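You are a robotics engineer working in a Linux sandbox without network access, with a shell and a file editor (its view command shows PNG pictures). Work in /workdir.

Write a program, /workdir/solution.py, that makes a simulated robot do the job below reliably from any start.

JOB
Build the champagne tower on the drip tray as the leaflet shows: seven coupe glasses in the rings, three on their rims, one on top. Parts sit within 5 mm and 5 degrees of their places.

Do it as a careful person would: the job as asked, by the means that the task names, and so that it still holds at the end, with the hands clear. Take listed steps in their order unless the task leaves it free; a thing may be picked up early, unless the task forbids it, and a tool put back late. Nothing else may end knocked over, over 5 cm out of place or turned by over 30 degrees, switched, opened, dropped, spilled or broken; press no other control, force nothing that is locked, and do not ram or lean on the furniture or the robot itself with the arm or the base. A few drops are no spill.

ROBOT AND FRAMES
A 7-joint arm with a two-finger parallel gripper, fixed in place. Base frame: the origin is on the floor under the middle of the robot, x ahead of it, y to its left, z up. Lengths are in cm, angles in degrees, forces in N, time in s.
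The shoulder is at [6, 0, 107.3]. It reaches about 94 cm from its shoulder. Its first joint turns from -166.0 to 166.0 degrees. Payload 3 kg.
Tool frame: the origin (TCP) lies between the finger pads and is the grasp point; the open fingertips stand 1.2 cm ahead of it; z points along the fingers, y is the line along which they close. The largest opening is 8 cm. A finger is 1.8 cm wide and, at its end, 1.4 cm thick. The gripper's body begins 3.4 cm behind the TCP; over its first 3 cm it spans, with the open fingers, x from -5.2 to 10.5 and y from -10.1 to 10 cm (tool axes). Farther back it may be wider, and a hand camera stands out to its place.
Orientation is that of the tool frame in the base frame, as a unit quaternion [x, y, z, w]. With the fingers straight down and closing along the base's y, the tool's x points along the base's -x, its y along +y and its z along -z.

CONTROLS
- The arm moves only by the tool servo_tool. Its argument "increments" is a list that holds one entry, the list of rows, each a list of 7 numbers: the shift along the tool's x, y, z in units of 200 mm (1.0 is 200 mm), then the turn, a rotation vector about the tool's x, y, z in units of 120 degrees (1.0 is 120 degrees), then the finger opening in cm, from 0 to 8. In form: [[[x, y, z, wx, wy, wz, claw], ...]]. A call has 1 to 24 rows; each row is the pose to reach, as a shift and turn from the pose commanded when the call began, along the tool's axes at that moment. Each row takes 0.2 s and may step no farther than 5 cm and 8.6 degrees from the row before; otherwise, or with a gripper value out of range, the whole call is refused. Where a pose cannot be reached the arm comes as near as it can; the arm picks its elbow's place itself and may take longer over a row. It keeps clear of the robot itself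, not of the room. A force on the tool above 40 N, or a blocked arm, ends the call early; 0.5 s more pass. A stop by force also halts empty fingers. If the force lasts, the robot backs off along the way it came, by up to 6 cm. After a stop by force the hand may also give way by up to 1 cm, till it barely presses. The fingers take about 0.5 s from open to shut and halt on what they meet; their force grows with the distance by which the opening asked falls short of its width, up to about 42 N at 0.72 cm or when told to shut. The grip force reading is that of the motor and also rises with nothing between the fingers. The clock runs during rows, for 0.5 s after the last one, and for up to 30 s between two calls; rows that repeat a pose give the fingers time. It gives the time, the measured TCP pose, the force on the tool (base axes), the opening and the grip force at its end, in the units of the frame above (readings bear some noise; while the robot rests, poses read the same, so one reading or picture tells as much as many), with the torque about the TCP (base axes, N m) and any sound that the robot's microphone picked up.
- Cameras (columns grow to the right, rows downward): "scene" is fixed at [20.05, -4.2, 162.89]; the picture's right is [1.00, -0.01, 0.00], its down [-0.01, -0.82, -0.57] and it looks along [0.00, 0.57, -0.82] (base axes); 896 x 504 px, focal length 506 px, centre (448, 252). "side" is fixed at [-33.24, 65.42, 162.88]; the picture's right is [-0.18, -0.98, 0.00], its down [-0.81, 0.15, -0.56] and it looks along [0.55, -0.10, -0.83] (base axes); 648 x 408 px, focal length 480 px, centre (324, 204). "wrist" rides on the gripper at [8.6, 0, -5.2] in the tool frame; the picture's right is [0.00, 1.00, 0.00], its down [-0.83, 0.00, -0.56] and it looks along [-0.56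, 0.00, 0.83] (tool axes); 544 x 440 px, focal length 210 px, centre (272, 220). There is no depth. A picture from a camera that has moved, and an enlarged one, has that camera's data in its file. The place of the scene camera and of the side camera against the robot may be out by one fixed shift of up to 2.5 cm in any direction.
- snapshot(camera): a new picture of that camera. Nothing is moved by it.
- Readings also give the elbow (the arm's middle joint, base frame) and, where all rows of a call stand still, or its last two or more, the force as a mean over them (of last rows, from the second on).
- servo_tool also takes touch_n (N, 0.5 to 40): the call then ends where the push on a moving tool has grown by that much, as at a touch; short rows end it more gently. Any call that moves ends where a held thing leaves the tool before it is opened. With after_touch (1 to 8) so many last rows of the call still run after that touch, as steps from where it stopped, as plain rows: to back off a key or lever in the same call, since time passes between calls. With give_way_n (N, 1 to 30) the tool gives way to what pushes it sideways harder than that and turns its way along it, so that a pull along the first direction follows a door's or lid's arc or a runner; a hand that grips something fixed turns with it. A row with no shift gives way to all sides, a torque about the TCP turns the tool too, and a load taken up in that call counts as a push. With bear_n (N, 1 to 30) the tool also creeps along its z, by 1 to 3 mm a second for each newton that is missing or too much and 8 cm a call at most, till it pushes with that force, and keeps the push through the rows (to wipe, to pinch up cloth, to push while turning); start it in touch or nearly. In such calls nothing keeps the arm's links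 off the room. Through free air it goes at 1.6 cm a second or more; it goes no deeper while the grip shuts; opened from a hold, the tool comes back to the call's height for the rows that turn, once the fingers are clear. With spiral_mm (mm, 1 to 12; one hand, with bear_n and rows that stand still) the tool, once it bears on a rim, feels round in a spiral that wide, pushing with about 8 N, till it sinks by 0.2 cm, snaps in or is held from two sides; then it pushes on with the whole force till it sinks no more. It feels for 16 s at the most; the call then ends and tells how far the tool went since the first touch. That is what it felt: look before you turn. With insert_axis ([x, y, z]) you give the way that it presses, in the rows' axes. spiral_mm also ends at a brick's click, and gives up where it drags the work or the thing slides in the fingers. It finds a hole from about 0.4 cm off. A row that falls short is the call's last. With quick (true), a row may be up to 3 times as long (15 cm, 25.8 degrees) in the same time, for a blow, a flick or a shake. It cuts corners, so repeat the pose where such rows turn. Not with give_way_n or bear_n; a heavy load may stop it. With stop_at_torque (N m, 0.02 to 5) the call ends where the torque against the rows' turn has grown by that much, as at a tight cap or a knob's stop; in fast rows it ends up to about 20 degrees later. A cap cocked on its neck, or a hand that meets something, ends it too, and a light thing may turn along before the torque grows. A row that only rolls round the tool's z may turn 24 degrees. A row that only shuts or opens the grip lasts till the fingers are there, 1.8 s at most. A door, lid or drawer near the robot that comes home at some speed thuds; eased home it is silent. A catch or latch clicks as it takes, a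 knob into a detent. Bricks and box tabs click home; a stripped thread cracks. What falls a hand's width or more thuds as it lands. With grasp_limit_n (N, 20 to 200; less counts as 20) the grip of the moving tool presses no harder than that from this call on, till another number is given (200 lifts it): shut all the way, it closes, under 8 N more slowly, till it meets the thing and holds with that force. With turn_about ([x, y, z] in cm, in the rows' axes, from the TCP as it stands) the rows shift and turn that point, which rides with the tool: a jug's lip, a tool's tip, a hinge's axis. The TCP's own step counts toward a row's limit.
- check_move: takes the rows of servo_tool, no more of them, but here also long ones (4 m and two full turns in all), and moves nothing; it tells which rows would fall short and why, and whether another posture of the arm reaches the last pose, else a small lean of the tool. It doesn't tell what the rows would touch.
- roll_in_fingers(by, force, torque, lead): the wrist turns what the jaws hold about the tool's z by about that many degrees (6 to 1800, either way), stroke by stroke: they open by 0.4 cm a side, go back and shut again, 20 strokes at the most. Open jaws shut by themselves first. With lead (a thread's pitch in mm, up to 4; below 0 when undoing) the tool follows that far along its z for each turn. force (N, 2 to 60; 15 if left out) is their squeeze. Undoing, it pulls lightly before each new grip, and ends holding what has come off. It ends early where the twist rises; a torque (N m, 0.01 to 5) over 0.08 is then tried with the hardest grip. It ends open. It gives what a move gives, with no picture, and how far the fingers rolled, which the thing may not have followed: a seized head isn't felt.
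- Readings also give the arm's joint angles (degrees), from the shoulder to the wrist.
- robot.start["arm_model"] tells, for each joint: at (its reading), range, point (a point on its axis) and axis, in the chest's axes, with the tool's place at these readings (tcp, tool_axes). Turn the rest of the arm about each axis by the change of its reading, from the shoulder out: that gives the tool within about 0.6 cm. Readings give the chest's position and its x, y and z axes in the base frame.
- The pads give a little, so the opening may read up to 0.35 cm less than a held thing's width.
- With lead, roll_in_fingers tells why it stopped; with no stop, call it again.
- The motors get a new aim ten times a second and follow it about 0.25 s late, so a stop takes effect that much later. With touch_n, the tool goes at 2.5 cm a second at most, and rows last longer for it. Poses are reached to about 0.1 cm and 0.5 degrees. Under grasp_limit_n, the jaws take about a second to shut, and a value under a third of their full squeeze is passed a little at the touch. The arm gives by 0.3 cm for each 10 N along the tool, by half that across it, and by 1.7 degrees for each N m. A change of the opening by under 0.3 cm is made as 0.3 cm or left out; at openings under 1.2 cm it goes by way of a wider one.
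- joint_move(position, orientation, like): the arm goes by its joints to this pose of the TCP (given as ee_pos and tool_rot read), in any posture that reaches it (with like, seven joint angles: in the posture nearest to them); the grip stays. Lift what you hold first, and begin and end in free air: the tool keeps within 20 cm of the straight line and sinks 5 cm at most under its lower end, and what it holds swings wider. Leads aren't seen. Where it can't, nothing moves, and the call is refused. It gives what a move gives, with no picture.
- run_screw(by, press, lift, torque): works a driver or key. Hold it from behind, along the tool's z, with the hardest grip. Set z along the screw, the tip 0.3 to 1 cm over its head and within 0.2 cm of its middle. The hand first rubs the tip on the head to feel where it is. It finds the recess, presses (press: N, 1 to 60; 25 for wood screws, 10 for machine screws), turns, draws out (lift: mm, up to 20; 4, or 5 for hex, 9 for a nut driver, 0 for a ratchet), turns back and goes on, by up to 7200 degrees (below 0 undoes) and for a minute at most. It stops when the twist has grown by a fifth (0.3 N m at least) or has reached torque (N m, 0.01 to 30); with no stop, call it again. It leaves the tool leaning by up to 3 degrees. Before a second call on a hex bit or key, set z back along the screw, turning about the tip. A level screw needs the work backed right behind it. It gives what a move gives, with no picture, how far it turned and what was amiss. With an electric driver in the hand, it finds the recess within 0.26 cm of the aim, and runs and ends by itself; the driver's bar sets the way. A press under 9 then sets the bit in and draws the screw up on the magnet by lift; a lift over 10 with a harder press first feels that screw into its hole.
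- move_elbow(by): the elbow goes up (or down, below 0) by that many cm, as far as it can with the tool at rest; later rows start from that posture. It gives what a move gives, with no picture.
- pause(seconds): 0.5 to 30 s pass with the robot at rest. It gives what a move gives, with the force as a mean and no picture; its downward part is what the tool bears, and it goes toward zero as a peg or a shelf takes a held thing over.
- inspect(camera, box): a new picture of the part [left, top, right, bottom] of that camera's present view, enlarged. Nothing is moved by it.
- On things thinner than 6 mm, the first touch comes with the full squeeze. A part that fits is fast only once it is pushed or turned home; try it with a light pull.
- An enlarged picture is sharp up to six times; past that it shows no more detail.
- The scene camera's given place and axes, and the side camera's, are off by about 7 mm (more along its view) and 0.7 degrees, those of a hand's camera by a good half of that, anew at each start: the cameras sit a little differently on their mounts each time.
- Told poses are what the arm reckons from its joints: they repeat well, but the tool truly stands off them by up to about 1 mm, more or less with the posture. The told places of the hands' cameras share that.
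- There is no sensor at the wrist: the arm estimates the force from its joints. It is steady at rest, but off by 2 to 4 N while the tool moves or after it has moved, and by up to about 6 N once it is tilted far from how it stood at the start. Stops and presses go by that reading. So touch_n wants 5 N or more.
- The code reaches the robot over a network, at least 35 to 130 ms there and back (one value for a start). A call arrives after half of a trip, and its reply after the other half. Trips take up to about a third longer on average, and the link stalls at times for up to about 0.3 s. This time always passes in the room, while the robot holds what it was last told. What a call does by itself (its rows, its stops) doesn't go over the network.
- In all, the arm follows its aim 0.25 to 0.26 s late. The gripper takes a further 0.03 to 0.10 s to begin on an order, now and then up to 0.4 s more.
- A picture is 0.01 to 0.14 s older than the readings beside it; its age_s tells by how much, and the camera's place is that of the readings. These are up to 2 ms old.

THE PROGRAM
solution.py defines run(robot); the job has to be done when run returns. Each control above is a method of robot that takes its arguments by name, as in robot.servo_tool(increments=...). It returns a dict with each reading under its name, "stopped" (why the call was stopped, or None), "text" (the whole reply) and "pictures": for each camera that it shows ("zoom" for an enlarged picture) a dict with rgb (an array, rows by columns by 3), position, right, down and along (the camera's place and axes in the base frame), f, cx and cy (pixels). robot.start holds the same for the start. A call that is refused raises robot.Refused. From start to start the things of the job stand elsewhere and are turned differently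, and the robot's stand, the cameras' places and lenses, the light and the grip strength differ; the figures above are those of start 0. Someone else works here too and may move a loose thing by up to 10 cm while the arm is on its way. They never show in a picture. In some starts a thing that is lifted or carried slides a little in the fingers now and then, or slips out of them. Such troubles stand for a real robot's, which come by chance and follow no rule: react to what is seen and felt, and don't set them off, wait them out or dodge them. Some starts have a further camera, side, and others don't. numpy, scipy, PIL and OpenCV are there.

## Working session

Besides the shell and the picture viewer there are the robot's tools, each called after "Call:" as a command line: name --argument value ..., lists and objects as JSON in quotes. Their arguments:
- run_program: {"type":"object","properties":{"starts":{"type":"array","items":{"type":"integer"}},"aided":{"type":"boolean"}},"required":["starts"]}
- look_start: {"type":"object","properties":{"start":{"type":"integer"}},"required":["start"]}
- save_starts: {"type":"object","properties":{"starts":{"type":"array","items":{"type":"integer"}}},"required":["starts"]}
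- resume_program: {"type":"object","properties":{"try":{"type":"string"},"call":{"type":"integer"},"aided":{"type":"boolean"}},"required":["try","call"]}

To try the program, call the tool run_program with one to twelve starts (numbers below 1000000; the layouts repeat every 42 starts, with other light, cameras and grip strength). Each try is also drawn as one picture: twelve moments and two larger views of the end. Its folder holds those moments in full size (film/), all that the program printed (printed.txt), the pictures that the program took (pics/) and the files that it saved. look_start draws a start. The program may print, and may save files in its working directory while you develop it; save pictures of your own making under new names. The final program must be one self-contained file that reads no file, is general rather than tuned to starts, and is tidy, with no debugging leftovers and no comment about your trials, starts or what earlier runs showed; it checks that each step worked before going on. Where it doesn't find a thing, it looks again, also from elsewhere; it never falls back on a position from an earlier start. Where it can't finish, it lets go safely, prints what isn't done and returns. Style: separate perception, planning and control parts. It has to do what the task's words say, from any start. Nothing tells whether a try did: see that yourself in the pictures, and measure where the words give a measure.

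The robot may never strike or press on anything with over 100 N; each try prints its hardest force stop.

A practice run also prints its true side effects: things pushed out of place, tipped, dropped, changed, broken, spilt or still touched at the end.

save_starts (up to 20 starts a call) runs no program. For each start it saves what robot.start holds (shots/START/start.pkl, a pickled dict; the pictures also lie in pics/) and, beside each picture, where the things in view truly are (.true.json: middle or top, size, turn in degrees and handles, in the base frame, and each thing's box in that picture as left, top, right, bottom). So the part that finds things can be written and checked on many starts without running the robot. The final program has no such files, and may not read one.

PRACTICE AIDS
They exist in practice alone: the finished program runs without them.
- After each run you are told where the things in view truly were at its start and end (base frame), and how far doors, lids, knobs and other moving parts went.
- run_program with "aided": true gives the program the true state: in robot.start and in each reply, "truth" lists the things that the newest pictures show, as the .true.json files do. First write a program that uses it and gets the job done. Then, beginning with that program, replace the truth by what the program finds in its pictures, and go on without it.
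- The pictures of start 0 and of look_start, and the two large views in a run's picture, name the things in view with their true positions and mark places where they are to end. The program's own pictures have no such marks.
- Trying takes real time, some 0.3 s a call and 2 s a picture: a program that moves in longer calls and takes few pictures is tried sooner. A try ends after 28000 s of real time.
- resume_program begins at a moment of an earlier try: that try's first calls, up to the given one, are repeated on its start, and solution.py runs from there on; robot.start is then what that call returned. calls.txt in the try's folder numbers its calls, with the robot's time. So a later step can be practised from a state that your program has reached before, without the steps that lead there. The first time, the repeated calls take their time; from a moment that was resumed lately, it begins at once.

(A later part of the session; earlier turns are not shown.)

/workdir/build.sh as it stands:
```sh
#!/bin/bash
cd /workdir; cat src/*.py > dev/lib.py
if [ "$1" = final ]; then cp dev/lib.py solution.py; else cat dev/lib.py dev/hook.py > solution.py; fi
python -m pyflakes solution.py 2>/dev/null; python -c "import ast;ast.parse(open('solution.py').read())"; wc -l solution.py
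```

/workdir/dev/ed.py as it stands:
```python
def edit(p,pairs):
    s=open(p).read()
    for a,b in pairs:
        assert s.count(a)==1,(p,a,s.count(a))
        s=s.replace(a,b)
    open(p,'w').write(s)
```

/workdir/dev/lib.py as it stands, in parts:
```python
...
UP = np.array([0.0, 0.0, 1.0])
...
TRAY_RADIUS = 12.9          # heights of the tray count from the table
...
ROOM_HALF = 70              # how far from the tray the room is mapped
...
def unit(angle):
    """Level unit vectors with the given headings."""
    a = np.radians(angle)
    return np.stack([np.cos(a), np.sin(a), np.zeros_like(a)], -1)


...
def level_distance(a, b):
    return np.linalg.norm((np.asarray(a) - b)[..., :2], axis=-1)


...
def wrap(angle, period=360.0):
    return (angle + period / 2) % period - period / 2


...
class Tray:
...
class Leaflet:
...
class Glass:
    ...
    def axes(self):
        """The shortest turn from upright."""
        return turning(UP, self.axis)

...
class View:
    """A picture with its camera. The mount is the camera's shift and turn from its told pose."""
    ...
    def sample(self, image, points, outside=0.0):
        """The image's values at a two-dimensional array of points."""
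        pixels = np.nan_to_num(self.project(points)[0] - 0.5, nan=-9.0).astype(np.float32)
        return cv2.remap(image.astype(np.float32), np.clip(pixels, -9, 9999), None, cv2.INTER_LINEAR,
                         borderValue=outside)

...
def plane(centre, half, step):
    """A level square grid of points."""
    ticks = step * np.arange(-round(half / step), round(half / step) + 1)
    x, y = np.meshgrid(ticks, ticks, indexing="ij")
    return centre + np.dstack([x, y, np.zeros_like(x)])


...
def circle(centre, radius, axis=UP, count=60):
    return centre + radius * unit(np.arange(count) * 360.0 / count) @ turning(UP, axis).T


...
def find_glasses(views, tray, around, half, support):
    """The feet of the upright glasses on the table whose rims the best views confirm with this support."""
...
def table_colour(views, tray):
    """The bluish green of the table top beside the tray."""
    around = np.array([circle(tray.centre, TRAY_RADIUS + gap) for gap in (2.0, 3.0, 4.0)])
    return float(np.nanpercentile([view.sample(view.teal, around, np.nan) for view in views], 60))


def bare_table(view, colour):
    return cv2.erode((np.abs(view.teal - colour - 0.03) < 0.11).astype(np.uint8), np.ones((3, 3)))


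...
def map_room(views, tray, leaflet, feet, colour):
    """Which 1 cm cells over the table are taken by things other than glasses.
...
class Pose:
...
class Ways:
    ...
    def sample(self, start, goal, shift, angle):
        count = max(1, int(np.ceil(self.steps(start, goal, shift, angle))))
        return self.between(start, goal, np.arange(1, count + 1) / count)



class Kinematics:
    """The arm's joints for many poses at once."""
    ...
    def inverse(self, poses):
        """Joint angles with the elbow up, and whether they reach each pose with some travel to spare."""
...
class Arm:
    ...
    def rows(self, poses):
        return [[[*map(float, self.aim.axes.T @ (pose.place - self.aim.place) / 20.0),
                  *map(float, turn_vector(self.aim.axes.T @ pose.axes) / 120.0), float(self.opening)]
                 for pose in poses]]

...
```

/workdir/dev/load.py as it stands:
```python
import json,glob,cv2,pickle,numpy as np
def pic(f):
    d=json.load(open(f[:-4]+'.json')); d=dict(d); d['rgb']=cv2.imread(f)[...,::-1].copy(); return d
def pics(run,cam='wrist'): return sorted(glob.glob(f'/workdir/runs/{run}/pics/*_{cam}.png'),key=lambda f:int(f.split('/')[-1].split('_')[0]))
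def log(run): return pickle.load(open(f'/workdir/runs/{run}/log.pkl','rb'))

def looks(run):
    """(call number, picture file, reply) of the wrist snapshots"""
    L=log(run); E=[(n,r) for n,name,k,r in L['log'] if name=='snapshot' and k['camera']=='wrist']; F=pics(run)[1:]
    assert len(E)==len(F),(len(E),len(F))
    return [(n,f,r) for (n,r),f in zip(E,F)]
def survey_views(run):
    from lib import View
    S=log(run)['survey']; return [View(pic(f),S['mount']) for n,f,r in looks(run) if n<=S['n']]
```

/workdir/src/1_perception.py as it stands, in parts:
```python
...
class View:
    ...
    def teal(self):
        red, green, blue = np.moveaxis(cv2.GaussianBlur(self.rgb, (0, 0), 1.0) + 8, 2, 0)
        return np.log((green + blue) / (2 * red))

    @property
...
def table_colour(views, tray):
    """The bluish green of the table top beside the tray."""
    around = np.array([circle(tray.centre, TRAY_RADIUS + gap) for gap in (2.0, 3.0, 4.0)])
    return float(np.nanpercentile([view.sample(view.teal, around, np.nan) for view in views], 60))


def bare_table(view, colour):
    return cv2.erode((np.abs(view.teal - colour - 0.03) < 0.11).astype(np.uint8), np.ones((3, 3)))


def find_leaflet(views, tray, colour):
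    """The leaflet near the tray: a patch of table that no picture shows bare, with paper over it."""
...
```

View /workdir/runs/023_start61/film.png

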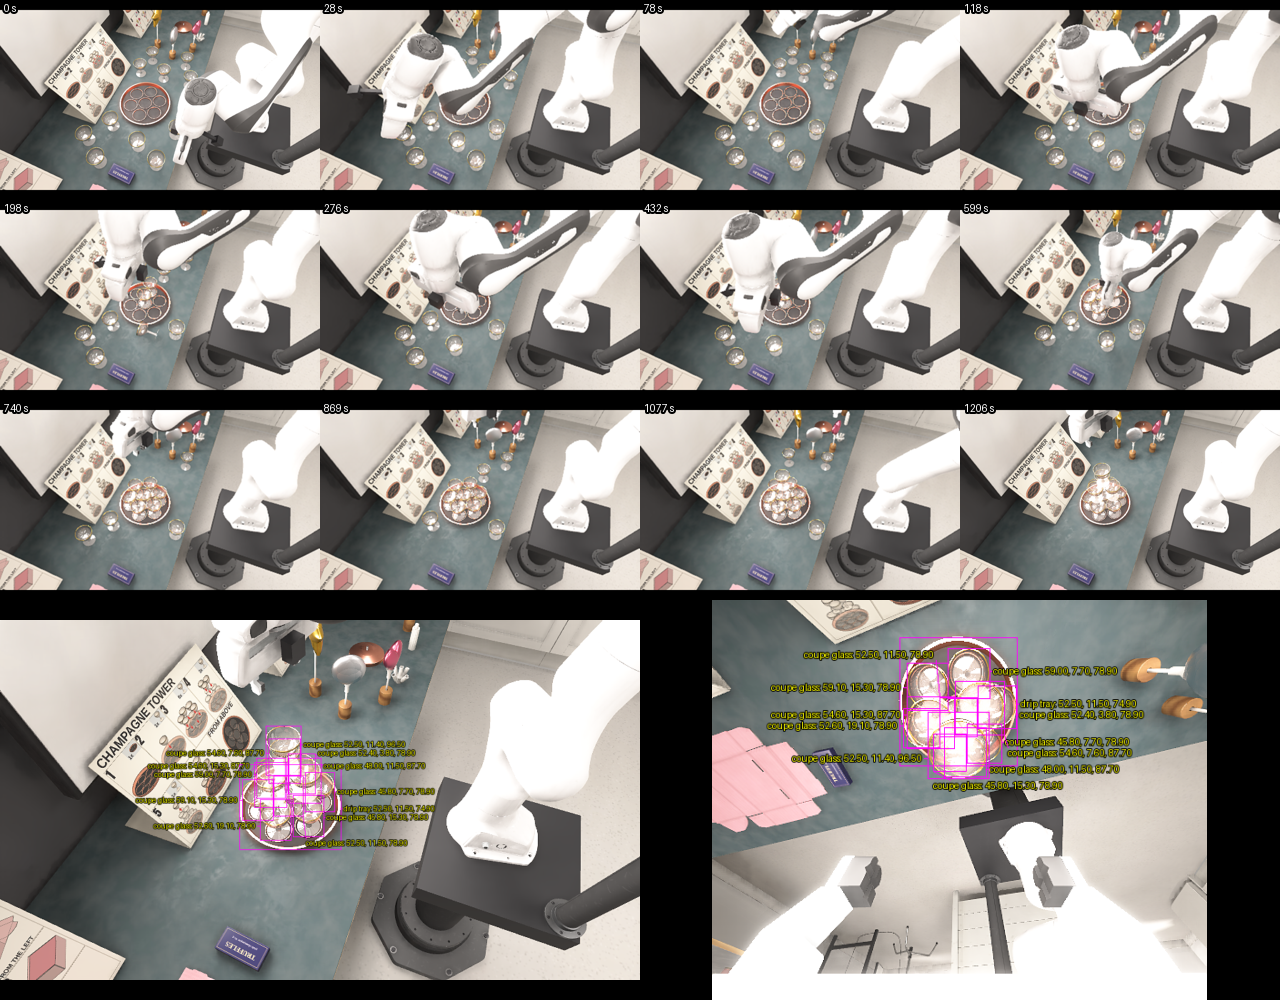

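```bash
cd /workdir; cat > dev/t_map2.py <<'E'
import sys; sys.path.insert(0,'/workdir/dev')
from load import *
import lib; from lib import *
np.set_printoptions(precision=1,suppress=True,linewidth=200)
run=sys.argv[1]; L=log(run); S=L['survey']; tray=Tray(*S['tray']); leaf=Leaflet(*S['leaflet'])
last={}
for n,name,k,r in L['log']:
    for t in r.get('truth') or []:
        if 'balloon' in t['name'] and 'leaflet' not in t['name']:
            c=np.array(t['centre']); key=(t['name'],)
            seen=last.setdefault(key,[])
            if not any(np.linalg.norm(c-s)<0.3 for s in seen): seen.append(c); print(n,t['name'],c,t.get('size'))
K=looks(run); ims=[]
for a,b in [(0,S['n'])]+[tuple(map(int,x.split('-'))) for x in sys.argv[2:]]:
    V=[View(pic(f),S['mount']) for n,f,r in K if a<n<=b]; col=table_colour(V,tray)
    feet=find_glasses(V,tray,tray.centre,60.,0.28); R=map_room(V,tray,leaf,feet,col); H=R[...,:31].sum(2)
    im=cv2.applyColorMap(np.uint8(H*8),cv2.COLORMAP_VIRIDIS); im=cv2.resize(im,None,fx=4,fy=4,interpolation=cv2.INTER_NEAREST)
    px=lambda p:(int((p[1]-tray.centre[1]+70.5)*4),int((p[0]-tray.centre[0]+70.5)*4))
    for f in feet: cv2.circle(im,px(f),14,(255,255,255),1)
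    for s in last.values():
        for c in s: cv2.circle(im,px(c),3,(0,0,255),-1)
    ims.append(im[::-1,::-1][110:430]); print(len(V),'views',col)
cv2.imwrite('/workdir/v/map2.png',np.hstack(ims))
E
python dev/t_map2.py 023_start61 324-383
```

```text
3 round balloon [ 50.  -25.8  85.2] [9.6, 3.8, 21.2]
7 star balloon [ 62.2 -32.   88.6] [11.9, 3.8, 27.9]
55 heart balloon [ 40.  -36.4  84.5] [9.8, 3.8, 19.9]
643 star balloon [ 61.9 -32.2  88.6] [11.9, 3.8, 27.9]
644 star balloon [ 61.8 -31.9  88.6] [11.9, 3.8, 27.9]
645 round balloon [ 49.9 -26.1  85.2] [9.6, 3.8, 21.2]
23 views 0.059952545911073685
17 views 0.05726161226630211
```

View /workdir/v/map2.png

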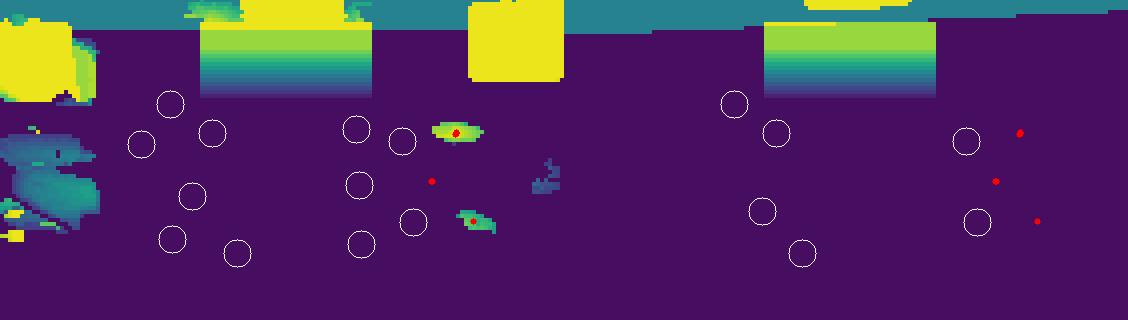

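```bash
cd /workdir; cat > dev/t_mask.py <<'E'
import sys; sys.path.insert(0,'/workdir/dev')
from load import *
import lib; from lib import *
run=sys.argv[1]; L=log(run); S=L['survey']; tray=Tray(*S['tray'])
V=survey_views(run); col=table_colour(V,tray); rows=[]
for i in map(int,sys.argv[2:]):
    v=V[i]; m=bare_table(v,col); im=np.uint8(v.rgb[...,::-1]); o=im.copy(); o[m>0]=(0.4*o[m>0]+[0,150,0]).clip(0,255)
    t=cv2.applyColorMap(np.uint8(np.clip((v.teal-col)*400+128,0,255)),cv2.COLORMAP_JET)
    rows.append(np.hstack([im,o,t]))
im=np.vstack(rows); cv2.imwrite('/workdir/v/mask.png',cv2.resize(im,None,fx=0.8,fy=0.8,interpolation=cv2.INTER_AREA)); print(col)
E
python dev/t_mask.py 023_start61 18 20; python - <<'E'
import sys,glob; sys.path.insert(0,'dev')
from load import *
from lib import *
for d in sorted(glob.glob('runs/01[479]_*')+glob.glob('runs/023_*')):
    run=d.split('/')[-1]; S=log(run)['survey']; tray=Tray(*S['tray'])
    V=[View(pic(f),S['mount']) for n,f,r in looks(run)[:6]]
    a=np.array([circle(tray.centre,TRAY_RADIUS+g) for g in (2,3,4)])
    rgb=[np.nanmedian([v.sample(v.rgb[...,c],a,np.nan) for v in V]) for c in range(3)]
    print(run[4:],'%.3f'%table_colour(V,tray),np.round(rgb),end=' | ')
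E
```

```text
0.059952545911073685
start15 0.093 [119. 131. 130.] | start24 0.171 [126. 147. 152.] | start27 0.130 [128. 143. 149.] | start3 0.201 [140. 165. 178.] | start32 0.180 [105. 123. 129.] | start37 0.185 [120. 140. 150.] | start6 0.166 [128. 149. 153.] | start9 0.120 [114. 128. 129.] | start43 0.128 [114. 128. 129.] | start44 0.146 [142. 163. 166.] | start47 0.093 [127. 139. 138.] | start49 0.184 [113. 134. 140.] | start50 0.148 [113. 130. 133.] | start52 0.187 [119. 142. 148.] | start53 0.177 [128. 149. 156.] | start54 0.148 [127. 146. 150.] | start55 0.074 [127. 136. 135.] | start56 0.145 [145. 164. 171.] | start58 0.142 [128. 146. 147.] | start59 0.173 [125. 145. 152.] | start53 0.177 [128. 149. 156.] | start60 0.096 [124. 134. 137.] | start60 0.095 [124. 135. 137.] | start61 0.066 [122. 130. 130.] | 
```

View /workdir/v/mask.png

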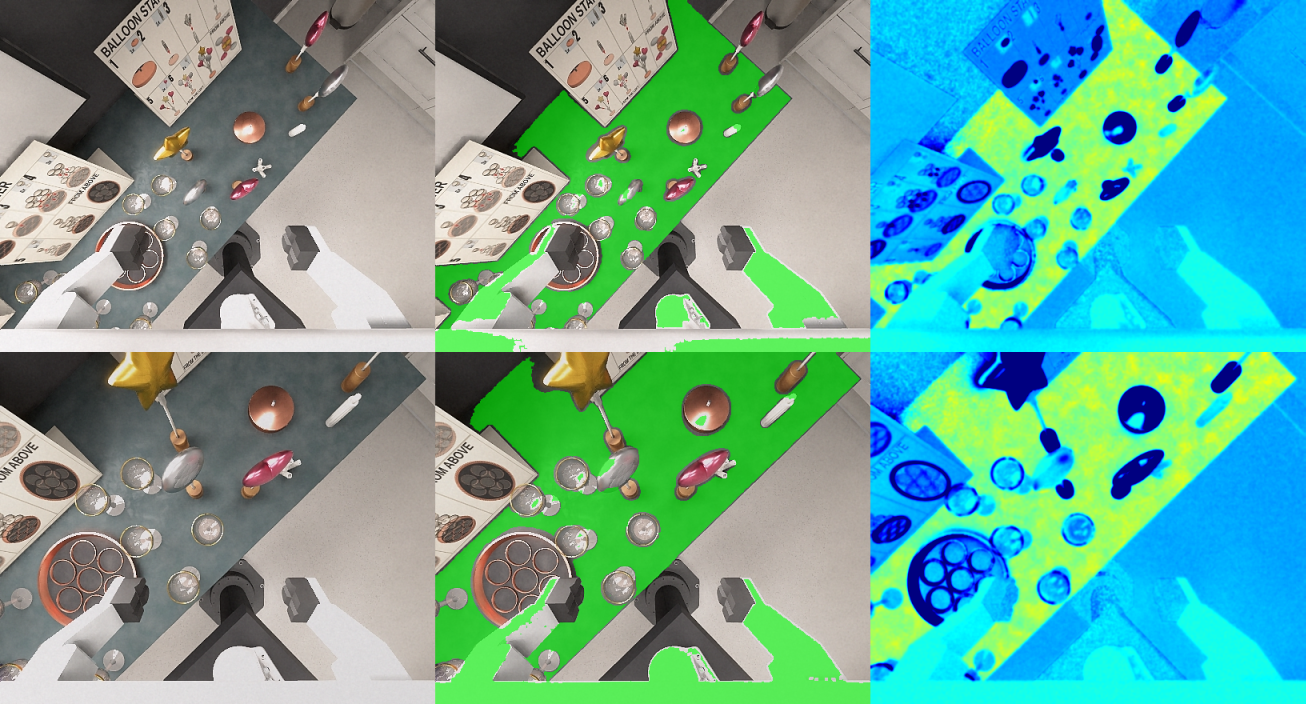

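```bash
cd /workdir; cat > dev/t_cover.py <<'E'
import sys,os,glob; sys.path.insert(0,'/workdir/dev')
from load import *
import lib; from lib import *
def data(run):
    L=log(run); S=L['survey']; B={}
    for n,name,k,r in L['log']:
        if n>S['n']: break
        for t in r.get('truth') or []:
            if t['name'].endswith('balloon'): B[tuple(np.round(t['centre'],0))]=t
    return S,list(B.values())
def cover(R,tray,B):
    G=ndimage.distance_transform_edt(~R); o=plane(tray.centre,ROOM_HALF,1.)[0,0]; out=[]
    for t in sorted(B,key=lambda t:t['name']):
        c=np.array(t['centre']); w,_,h=t['size']
        if level_distance(c,tray.centre)>56: continue
        yaw=[v for k,v in t.items() if k in('yaw','turn','turned','turned_deg')][0]; head=c+(h/2-w/2)*UP
        pts=head+np.array([a*unit(yaw)+b*UP for a,b in((0,0),(0,.45),(.42,0.05),(-.42,0.05))])*w
        out.append('%s %.1f'%(t['name'][0],ndimage.map_coordinates(G,(pts-o).T,order=1).max()))
    return ' '.join(out)
def evaluate(run,fn=None):
    S,B=data(run); tray=Tray(*S['tray']); leaf=Leaflet(*S['leaflet']); V=survey_views(run); out=[]
    for W in (V,V[6:]):
        col=table_colour(W,tray); R=(fn or map_room)(W,tray,leaf,S['loose'],col)
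        g=plane(tray.centre,ROOM_HALF,1.); near=(level_distance(g,tray.centre)<45)&((g-leaf.edge)@unit(leaf.yaw)<-1)
        out.append(cover(R,tray,B)+' area %d'%(R[...,6]&near).sum())
    return '%s %.2f '%(run[9:],col)+' || '.join(out)
RUNS=[d.split('/')[-1] for d in sorted(glob.glob('/workdir/runs/01[47]_*')+glob.glob('/workdir/runs/023_*'))]
if __name__=='__main__':
    from multiprocessing import Pool
    cv2.setNumThreads(1)
    for l in Pool(2).map(evaluate,sys.argv[1:] or RUNS): print(l)
E
python - <<'E'
import sys; sys.path.insert(0,'dev')
from t_cover import *
print(data('023_start61')[1][0])
E
time python dev/t_cover.py
```

```text
{'name': 'round balloon', 'centre': [50.0, -25.8, 85.2], 'size': [9.6, 3.8, 21.2], 'yaw': -88.0, 'tilt': 1, 'foot_top_z': [74.5, 95.9]}
15 0.08 h 0.0 r 0.5 s 0.0 area 67 || h 0.0 r 0.5 s 0.0 area 67
24 0.16 h 0.0 r 0.2 s 0.0 area 72 || h 0.0 r 0.2 s 0.0 area 69
27 0.12 h 0.0 r 0.6 s 0.0 area 63 || h 0.0 r 0.6 s 0.0 area 63
3 0.19 h 0.0 r 0.5 s 0.0 area 62 || h 0.0 r 0.5 s 0.0 area 64
32 0.17 h 0.0 r 0.4 s 0.0 area 66 || h 0.0 r 0.4 s 0.0 area 66
37 0.18 h 0.0 r 0.7 s 0.0 area 63 || h 0.0 r 0.7 s 0.0 area 60
6 0.15 h 0.0 r 0.5 s 0.0 area 57 || h 0.0 r 0.5 s 0.0 area 55
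9 0.11 h 0.0 r 0.2 s 0.0 area 70 || h 0.0 r 0.2 s 0.0 area 72
43 0.11 h 13.7 r 2.9 s 0.0 area 54 || h 16.9 r 11.1 s 0.0 area 42
44 0.13 h 0.0 r 0.4 s 0.0 area 58 || h 0.0 r 0.4 s 0.0 area 57
47 0.07 h 19.9 r 21.2 s 15.8 area 0 || h 15.8 r 12.9 s 0.0 area 28
49 0.17 h 0.0 r 0.4 s 0.0 area 65 || h 0.0 r 0.1 s 0.0 area 63
50 0.14 h 0.0 r 0.1 s 0.0 area 84 || h 0.0 r 0.1 s 0.0 area 82
52 0.17 h 0.0 r 0.4 s 0.0 area 66 || h 0.0 r 0.4 s 0.0 area 65
53 0.16 h 0.0 r 0.3 s 0.0 area 65 || h 0.0 r 0.3 s 0.0 area 63
54 0.13 h 0.0 r 0.4 s 0.0 area 62 || h 0.0 r 0.4 s 0.0 area 58
55 0.06 h 0.0 r 2.1 s 0.0 area 51 || h 0.0 r 2.1 s 0.0 area 48
56 0.14 h 0.0 r 0.4 s 0.0 area 68 || h 0.0 r 0.4 s 0.0 area 69
58 0.14 h 0.0 r 0.5 s 0.2 area 67 || h 0.0 r 0.5 s 0.2 area 66
59 0.16 h 0.0 r 0.3 s 0.0 area 64 || h 0.0 r 0.3 s 0.0 area 64
60 0.08 h 0.0 r 0.6 s 0.0 area 64 || h 0.0 r 0.6 s 0.0 area 64
61 0.06 h 0.6 r 12.9 s 0.0 area 26 || h 20.0 r 12.9 s 0.0 area 27
real	0m23.518s
user	0m40.567s
sys	0m1.519s
```

```bash
cd /workdir; python dev/t_mask.py 017_start43 20; cp v/mask.png v/m1.png; python dev/t_mask.py 017_start47 20;  python -c "
import cv2,numpy as np
cv2.imwrite('v/mask.png',np.vstack([cv2.imread('v/m1.png'),cv2.imread('v/mask.png')]))"
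```

```text
0.11681881546974182
0.07968787848949432
```

View /workdir/v/mask.png

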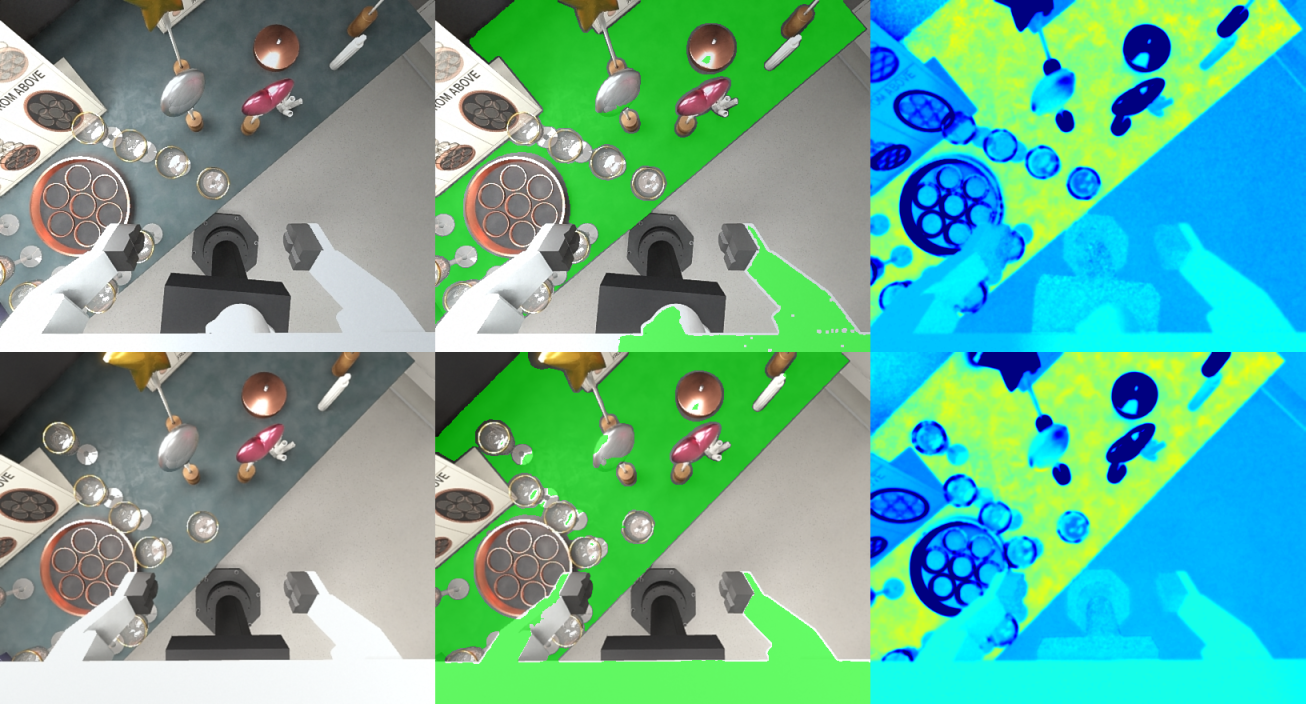

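```bash
cd /workdir; cat > /tmp/t.py <<'E'
import sys; sys.path.insert(0,'/workdir/dev')
from t_cover import *
def f(run):
    S,B=data(run); tray=Tray(*S['tray']); leaf=Leaflet(*S['leaflet']); V=survey_views(run)[6:]
    col=table_colour(V,tray); T=np.array([v.teal for v in V]); G=np.array([v.green for v in V])
    m=(T>col)&(T<col+0.2)&(G<200); t=np.median(T[m])
    # surely-table points
    g=plane(tray.centre,45,1.).reshape(-1,1,3); d=(g[:,0]-leaf.edge)
    s=np.array([v.sample(v.teal,g,np.nan)[:,0] for v in V]); b=np.array([v.sample(v.green,g,np.nan)[:,0] for v in V])
    best=np.nanmax(s,0); ok=(d@unit(leaf.yaw)<-2)&(d@unit(leaf.yaw)>-28)&(level_distance(g[:,0],tray.centre)>15)&(d@unit(leaf.yaw-90)>-25)&(d@unit(leaf.yaw-90)<28)&np.all([level_distance(g[:,0],f)>5 for f in S['loose']],0)
    fing=T[:,-45:-5,20:-20]; fg=G[:,-45:-5,20:-20]
    third=np.sort(np.nan_to_num(s,nan=-1),0)[-4]
    return '%3s col %.2f t %.2f | hand rel p99.9 %.2f (dark<200 %.2f) g5 %.0f| 4th-best table p5 %.2f p50 %.2f p99 %.2f | green p50 %.0f p99 %.0f'%(run[9:],col,t,np.percentile(fing,99.9)-t,np.percentile(np.where(fg<200,fing,-1),99.9)-t,np.percentile(fg,5),*(np.percentile(third[ok],[5,50,99])-t),*np.nanpercentile(np.where(s>t-0.06,b,np.nan)[:,ok],[50,99]))
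from multiprocessing import Pool
import warnings; warnings.simplefilter('ignore')
for l in Pool(2).map(f,RUNS): print(l)
E
python /tmp/t.py
```

```text
 15 col 0.08 t 0.10 | hand rel p99.9 -0.10 (dark<200 -0.13) g5 173| 4th-best table p5 -0.02 p50 0.00 p99 0.03 | green p50 125 p99 147
 24 col 0.16 t 0.18 | hand rel p99.9 -0.13 (dark<200 -0.14) g5 217| 4th-best table p5 -0.02 p50 0.00 p99 0.03 | green p50 145 p99 171
 27 col 0.12 t 0.14 | hand rel p99.9 0.03 (dark<200 0.03) g5 109| 4th-best table p5 -0.02 p50 -0.00 p99 0.02 | green p50 136 p99 157
  3 col 0.19 t 0.22 | hand rel p99.9 0.02 (dark<200 0.02) g5 160| 4th-best table p5 -0.03 p50 -0.01 p99 0.01 | green p50 168 p99 196
 32 col 0.17 t 0.19 | hand rel p99.9 0.02 (dark<200 0.02) g5 113| 4th-best table p5 -0.02 p50 -0.00 p99 0.02 | green p50 120 p99 143
 37 col 0.18 t 0.19 | hand rel p99.9 0.04 (dark<200 0.04) g5 72| 4th-best table p5 -0.03 p50 -0.00 p99 0.03 | green p50 147 p99 169
  6 col 0.15 t 0.18 | hand rel p99.9 0.03 (dark<200 0.03) g5 92| 4th-best table p5 -0.03 p50 -0.01 p99 0.02 | green p50 147 p99 174
  9 col 0.11 t 0.13 | hand rel p99.9 -0.12 (dark<200 -0.13) g5 194| 4th-best table p5 -0.02 p50 -0.00 p99 0.02 | green p50 114 p99 155
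 43 col 0.11 t 0.14 | hand rel p99.9 0.03 (dark<200 0.03) g5 83| 4th-best table p5 -0.02 p50 -0.00 p99 0.02 | green p50 128 p99 164
 44 col 0.13 t 0.16 | hand rel p99.9 0.03 (dark<200 0.03) g5 103| 4th-best table p5 -0.03 p50 -0.00 p99 0.03 | green p50 154 p99 183
 47 col 0.07 t 0.10 | hand rel p99.9 -0.09 (dark<200 -0.13) g5 208| 4th-best table p5 -0.02 p50 0.00 p99 0.03 | green p50 129 p99 165
 49 col 0.17 t 0.19 | hand rel p99.9 0.03 (dark<200 0.03) g5 83| 4th-best table p5 -0.02 p50 0.00 p99 0.03 | green p50 131 p99 151
 50 col 0.14 t 0.16 | hand rel p99.9 -0.00 (dark<200 -0.00) g5 176| 4th-best table p5 -0.03 p50 -0.00 p99 0.02 | green p50 126 p99 148
 52 col 0.17 t 0.20 | hand rel p99.9 -0.13 (dark<200 -0.14) g5 215| 4th-best table p5 -0.02 p50 -0.00 p99 0.02 | green p50 136 p99 162
 53 col 0.16 t 0.19 | hand rel p99.9 -0.13 (dark<200 -0.14) g5 230| 4th-best table p5 -0.02 p50 -0.00 p99 0.02 | green p50 152 p99 194
 54 col 0.13 t 0.16 | hand rel p99.9 0.01 (dark<200 0.01) g5 132| 4th-best table p5 -0.03 p50 -0.00 p99 0.02 | green p50 144 p99 178
 55 col 0.06 t 0.08 | hand rel p99.9 -0.06 (dark<200 -0.06) g5 196| 4th-best table p5 -0.02 p50 -0.01 p99 0.02 | green p50 136 p99 169
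 56 col 0.14 t 0.16 | hand rel p99.9 0.04 (dark<200 0.04) g5 83| 4th-best table p5 -0.03 p50 -0.00 p99 0.03 | green p50 156 p99 179
 58 col 0.14 t 0.15 | hand rel p99.9 0.04 (dark<200 0.04) g5 77| 4th-best table p5 -0.03 p50 -0.00 p99 0.03 | green p50 143 p99 164
 59 col 0.16 t 0.19 | hand rel p99.9 0.02 (dark<200 0.02) g5 132| 4th-best table p5 -0.03 p50 -0.01 p99 0.02 | green p50 141 p99 166
 60 col 0.08 t 0.11 | hand rel p99.9 0.02 (dark<200 0.02) g5 124| 4th-best table p5 -0.03 p50 -0.00 p99 0.02 | green p50 133 p99 156
 61 col 0.06 t 0.08 | hand rel p99.9 0.02 (dark<200 0.02) g5 97| 4th-best table p5 -0.03 p50 -0.01 p99 0.02 | green p50 130 p99 153
```

```bash
cd /workdir; python - <<'E'
import sys; sys.path.insert(0,'dev')
from ed import edit
edit('src/1_perception.py',[
('''    """The bluish green of the table top beside the tray."""
    around = np.array([circle(tray.centre, TRAY_RADIUS + gap) for gap in (2.0, 3.0, 4.0)])
    return float(np.nanpercentile([view.sample(view.teal, around, np.nan) for view in views], 60))
''','''    """The bluish green of the table top: of all that is about as coloured as the top beside the tray."""
    around = np.array([circle(tray.centre, TRAY_RADIUS + gap) for gap in (2.0, 3.0, 4.0)])
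    rough = np.nanpercentile([view.sample(view.teal, around, np.nan) for view in views], 60)
    return float(np.median(np.concatenate([view.teal[np.abs(view.teal - rough - 0.07) < 0.1] for view in views])))
'''),
('''    return cv2.erode((np.abs(view.teal - colour - 0.03) < 0.11).astype(np.uint8), np.ones((3, 3)))
''','''    return cv2.erode(((np.abs(view.teal - colour) < 0.065) & (view.green < 225)).astype(np.uint8), np.ones((3, 3)))
'''),
('''        return np.log((green + blue) / (2 * red))
''','''        return np.log((green + blue) / (2 * red))
'''),
])
edit('dev/t_cover.py',[("        out.append(cover(R,tray,B)+' area %d'%(R[...,6]&near).sum())","        lf=find_leaflet(W,tray,col); out.append(cover(R,tray,B)+' area %d'%(R[...,6]&near).sum()+(' leaf %.1f %.0f'%(level_distance(lf.edge,leaf.edge),wrap(lf.yaw-leaf.yaw)) if lf else ' NOLEAF'))"),
("    return '%s %.2f '","    lf=find_leaflet(V[:6],tray,table_colour(V[:6],tray)); out.append('%.0f'%wrap(lf.yaw-leaf.yaw) if lf else 'none')\n    return '%s %.2f '")])
E
./build.sh; python dev/t_cover.py
```

```text
1663 solution.py
15 0.09 h 0.0 r 0.0 s 0.0 area 74 leaf 0.0 0 || h 0.0 r 0.0 s 0.0 area 78 leaf 0.0 0 || 0
24 0.18 h 0.0 r 0.2 s 0.0 area 80 leaf 0.0 0 || h 0.0 r 0.2 s 0.0 area 82 leaf 0.0 0 || 0
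27 0.14 h 0.0 r 0.6 s 0.0 area 71 leaf 0.0 0 || h 0.0 r 0.6 s 0.0 area 71 leaf 0.0 0 || 1
3 0.22 h 0.0 r 0.2 s 0.0 area 72 leaf 0.0 0 || h 0.0 r 0.2 s 0.0 area 76 leaf 0.5 0 || 0
32 0.18 h 0.0 r 0.2 s 0.0 area 77 leaf 0.0 0 || h 0.0 r 0.2 s 0.0 area 80 leaf 0.0 0 || 0
37 0.19 h 0.0 r 0.7 s 0.0 area 70 leaf 0.0 0 || h 0.0 r 0.7 s 0.0 area 73 leaf 0.0 0 || -1
6 0.18 h 0.0 r 0.2 s 0.0 area 67 leaf 0.0 0 || h 0.0 r 0.2 s 0.0 area 69 leaf 0.0 0 || 1
9 0.12 h 0.0 r 0.1 s 0.0 area 76 leaf 0.8 1 || h 0.0 r 0.1 s 0.0 area 78 leaf 0.8 1 || 0
43 0.13 h 0.0 r 0.0 s 0.0 area 75 leaf 0.0 0 || h 0.0 r 0.0 s 0.0 area 76 leaf 0.5 0 || 0
44 0.16 h 0.0 r 0.2 s 0.0 area 77 leaf 0.0 0 || h 0.0 r 0.2 s 0.0 area 78 leaf 0.0 0 || 0
47 0.10 h 0.0 r 0.2 s 0.0 area 77 leaf 0.5 0 || h 0.0 r 0.2 s 0.0 area 78 leaf 0.5 0 || 1
49 0.19 h 0.0 r 0.1 s 0.0 area 70 leaf 0.0 0 || h 0.0 r 0.1 s 0.0 area 71 leaf 0.0 0 || 0
50 0.15 h 0.0 r 0.1 s 0.0 area 90 leaf 0.0 0 || h 0.0 r 0.1 s 0.0 area 90 leaf 0.0 0 || 0
52 0.19 h 0.0 r 0.4 s 0.0 area 73 leaf 0.2 1 || h 0.0 r 0.4 s 0.0 area 74 leaf 0.2 1 || 1
53 0.19 h 0.0 r 0.1 s 0.0 area 74 leaf 0.0 0 || h 0.0 r 0.1 s 0.0 area 75 leaf 0.0 0 || 0
54 0.16 h 0.0 r 0.0 s 0.0 area 72 leaf 0.0 0 || h 0.0 r 0.0 s 0.0 area 74 leaf 0.0 0 || 0
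55 0.08 h 0.0 r 0.1 s 0.0 area 73 leaf 0.4 1 || h 0.0 r 0.1 s 0.0 area 75 leaf 0.5 0 || 0
56 0.16 h 0.0 r 0.0 s 0.0 area 78 leaf 0.5 1 || h 0.0 r 0.0 s 0.0 area 80 leaf 0.5 1 || 0
58 0.15 h 0.0 r 0.3 s 0.0 area 76 leaf 0.0 0 || h 0.0 r 0.3 s 0.0 area 78 leaf 0.4 1 || 0
59 0.18 h 0.0 r 0.2 s 0.0 area 74 leaf 0.5 0 || h 0.0 r 0.2 s 0.0 area 77 leaf 0.5 0 || 0
60 0.11 h 0.0 r 0.1 s 0.0 area 76 leaf 0.2 -1 || h 0.0 r 0.1 s 0.0 area 76 leaf 0.5 0 || -1
61 0.07 h 0.0 r 0.0 s 0.0 area 73 leaf 0.0 0 || h 0.0 r 0.0 s 0.0 area 73 leaf 0.0 0 || 0
```

```bash
cd /workdir; python - <<'E'
import sys; sys.path.insert(0,'dev')
from load import *
from lib import *
np.set_printoptions(precision=0,suppress=True,linewidth=200)
for run,a,b in (('023_start60',188,213),('023_start61',630,648)):
    L=log(run); kin=Kinematics(L['start'])
    for n,name,k,r in L['log']:
        if a<=n<=b and name not in('snapshot','inspect'):
            p=Pose(np.array(r['ee_pos']),Rotation.from_quat(r['tool_rot']).as_matrix()); j,ok=kin.inverse([p])
            print(n,name[:5],p.place,'lean %.0f'%np.degrees(np.arccos(-p.axes[2,2])),np.array(r['joint angles']),'plan',j[0],ok[0]*1,'w%.1f'%r['grip_width'], r['text'].split('\n')[0][:70] if name=='move_elbow' else '')
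E
```

```text
188 servo [34. 31. 78.] lean 33 [ 31.  27.  23. 131. -36.  58. -11.] plan [ 54.  25.   0. 132. -25.  53. -19.] 1 w8.0 
189 servo [34. 31. 78.] lean 33 [ 31.  27.  23. 131. -36.  58. -11.] plan [ 54.  25.   0. 132. -25.  53. -19.] 1 w7.0 
190 servo [34. 31. 87.] lean 33 [ 29.  15.  26. 133. -29.  65. -19.] plan [ 55.  14.   0. 133. -22.  63. -24.] 1 w7.0 
191 move_ [34. 31. 87.] lean 33 [ 29.  15.  26. 133. -29.  65. -19.] plan [ 55.  14.   0. 133. -22.  63. -24.] 1 w7.0 clock: 308.4
192 servo [34. 31. 95.] lean 33 [ 28.   4.  28. 132. -21.  74. -27.] plan [ 56.   4.   0. 132. -20.  73. -28.] 1 w7.0 
193 servo [ 34.  31. 103.] lean 33 [ 28.  -4.  28. 127. -17.  84. -33.] plan [ 56.  -3.   0. 127. -19.  84. -31.] 1 w7.0 
194 servo [ 34.  31. 112.] lean 33 [ 28.  -8.  28. 119. -16.  95. -37.] plan [ 57.  -7.   0. 119. -19.  96. -35.] 1 w7.0 
195 servo [ 34.  30. 112.] lean 16 [ 27. -18.  22. 128.  -3.  82. -40.] plan [ 51. -17.   0. 128.  -9.  82. -35.] 1 w7.0 
196 move_ [ 34.  30. 112.] lean 16 [ 27. -18.  22. 128.  -3.  82. -40.] plan [ 51. -17.   0. 128.  -9.  82. -35.] 1 w7.0 clock: 318.6
197 servo [ 34.  29. 112.] lean 1 [ 28. -28.  15. 139.   9.  68. -45.] plan [ 45. -27.   0. 139.   1.  67. -38.] 1 w7.0 
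198 move_ [ 34.  29. 112.] lean 1 [ 28. -28.  15. 139.   9.  68. -45.] plan [ 45. -27.   0. 139.   1.  67. -38.] 1 w7.0 clock: 321.9
199 servo [ 34.  28. 112.] lean 18 [ 29. -37.  11. 150.  22.  54. -49.] plan [ 41. -36.   0. 151.  14.  52. -42.] 1 w7.0 
200 move_ [ 34.  28. 112.] lean 18 [ 29. -37.  11. 150.  22.  54. -49.] plan [ 41. -36.   0. 150.  14.  52. -42.] 1 w7.0 clock: 325.4
201 servo [ 34.  27. 112.] lean 35 [ 35. -44.   6. 161.  36.  38. -55.] plan [ 40. -44.   0. 162.  30.  36. -51.] 1 w7.0 
202 servo [ 34.  26. 112.] lean 52 [ 48. -50.  -2. 170.  55.  16. -67.] plan [ 46. -49.   0. 170.  58.  18. -69.] 1 w7.0 
203 servo [ 34.  27. 103.] lean 52 [ 96. -50. -44. 172.  67. -20. -92.] plan [  49.  -35.    0.  167.  104.   13. -115.] 1 w7.0 
204 move_ [ 34.  27. 103.] lean 52 [ 93. -48. -42. 174.  62. -18. -87.] plan [  49.  -35.    0.  167.  104.   13. -115.] 1 w7.0 clock: 333.5
205 servo [34. 27. 99.] lean 52 [110. -57. -62. 174.  56. -33. -92.] plan [  46.  -28.    0.  166.  117.   17. -130.] 1 w7.0 
206 servo [ 34.  27. 102.] lean 52 [101. -51. -48. 172.  67. -24. -94.] plan [  49.  -33.    0.  167.  106.   13. -117.] 1 w7.0 
207 servo [34. 27. 99.] lean 52 [110. -57. -62. 174.  56. -33. -92.] plan [  47.  -28.    0.  165.  117.   16. -130.] 1 w7.0 
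208 servo [34. 27. 99.] lean 52 [110. -57. -62. 174.  56. -33. -92.] plan [  47.  -28.    0.  165.  117.   16. -130.] 1 w8.0 
209 servo [ 34.  27. 104.] lean 52 [  92.  -48.  -39.  169.   78.  -17. -100.] plan [  49.  -36.    0.  167.   98.   12. -108.] 1 w8.0 
210 servo [ 34.  26. 112.] lean 52 [ 102.  -54.  -39.  150.  120.  -32. -144.] plan [ 46. -50.   0. 169.  57.  18. -68.] 1 w8.0 
211 servo [ 34.  26. 112.] lean 52 [ 102.  -54.  -39.  150.  120.  -32. -144.] plan [ 45. -50.   0. 169.  57.  18. -68.] 1 w8.0 
212 servo [ 36.  34. 112.] lean 37 [  63.  -13.   -8.  124.  164.  -33. -158.] plan [ 48. -33.   0. 158.  -9.  19.  13.] 1 w8.0 
213 servo [ 35.  29. 112.] lean 47 [  82.  -33.  -30.  139.  155.  -24. -169.] plan [ 48. -44.   0. 168.  35.  12. -41.] 1 w8.0 
630 servo [52. 32. 91.] lean 50 [ 35.  16.  10. 129. -81.  49. -46.] plan [ 44.  16.   0. 129. -79.  47. -47.] 1 w8.0 
631 servo [52. 32. 82.] lean 50 [ 36.  28.   8. 125. -89.  49. -36.] plan [ 44.  28.   0. 125. -87.  46. -36.] 1 w8.0 
633 servo [52. 32. 82.] lean 50 [ 36.  28.   8. 125. -89.  49. -36.] plan [ 44.  28.   0. 125. -87.  46. -36.] 1 w8.0 
634 servo [52. 32. 78.] lean 50 [ 37.  35.   8. 122. -93.  49. -31.] plan [ 44.  35.   0. 122. -90.  46. -31.] 1 w8.0 
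635 servo [52. 32. 78.] lean 50 [ 37.  35.   8. 122. -93.  49. -31.] plan [ 44.  35.   0. 122. -90.  46. -31.] 1 w7.1 
636 servo [52. 32. 86.] lean 50 [ 35.  22.   9. 127. -85.  49. -41.] plan [ 44.  22.   0. 127. -83.  46. -41.] 1 w7.1 
637 servo [52. 32. 95.] lean 50 [ 34.  11.  11. 130. -76.  50. -52.] plan [ 44.  11.   0. 130. -75.  48. -53.] 1 w7.1 
638 servo [57. 25. 95.] lean 36 [ 24.  10.   7. 129. -58.  41. -69.] plan [ 31.  10.   0. 129. -57.  40. -70.] 1 w7.1 
639 servo [60. 17. 95.] lean 22 [ 15.  10.   5. 128. -35.  38. -90.] plan [ 20.  10.   0. 128. -33.  37. -91.] 1 w7.1 
640 servo [62.  8. 95.] lean 8 [   4.   11.    5.  124.  -12.   42. -110.] plan [   9.   11.    0.  124.  -10.   41. -111.] 1 w7.1 
641 servo [63. -1. 95.] lean 7 [  -6.   14.    4.  118.    6.   51. -125.] plan [  -2.   14.    0.  119.    7.   51. -126.] 1 w7.1 
642 servo [ 62. -10.  95.] lean 21 [ -16.   19.    1.  111.   19.   64. -134.] plan [ -15.   19.    0.  111.   19.   64. -135.] 1 w7.1 
643 servo [ 61. -18.  95.] lean 34 [ -25.   24.   -1.  103.   27.   78. -140.] plan [ -26.   24.    0.  103.   27.   77. -140.] 1 w7.1 
644 servo [ 61. -16.  95.] lean 29 [ -22.   22.   -0.  106.   25.   71. -137.] plan [ -23.   22.    0.  107.   25.   71. -137.] 1 w7.1 
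645 servo [ 61. -16.  82.] lean 29 [ -21.   34.   -0.  107.   28.   59. -143.] plan [ -22.   34.    0.  108.   28.   59. -143.] 1 w7.1 
646 servo [ 61. -16.  82.] lean 29 [ -21.   34.   -0.  107.   28.   59. -143.] plan [ -22.   34.    0.  108.   28.   59. -143.] 1 w8.0 
647 servo [ 61. -16.  87.] lean 29 [ -22.   29.   -1.  108.   27.   63. -141.] plan [ -22.   29.    0.  108.   27.   63. -141.] 1 w8.0 
648 servo [ 61. -16. 112.] lean 29 [ -23.   13.   -1.   94.   23.   91. -130.] plan [ -24.   13.    0.   94.   23.   91. -129.] 1 w8.0 
```

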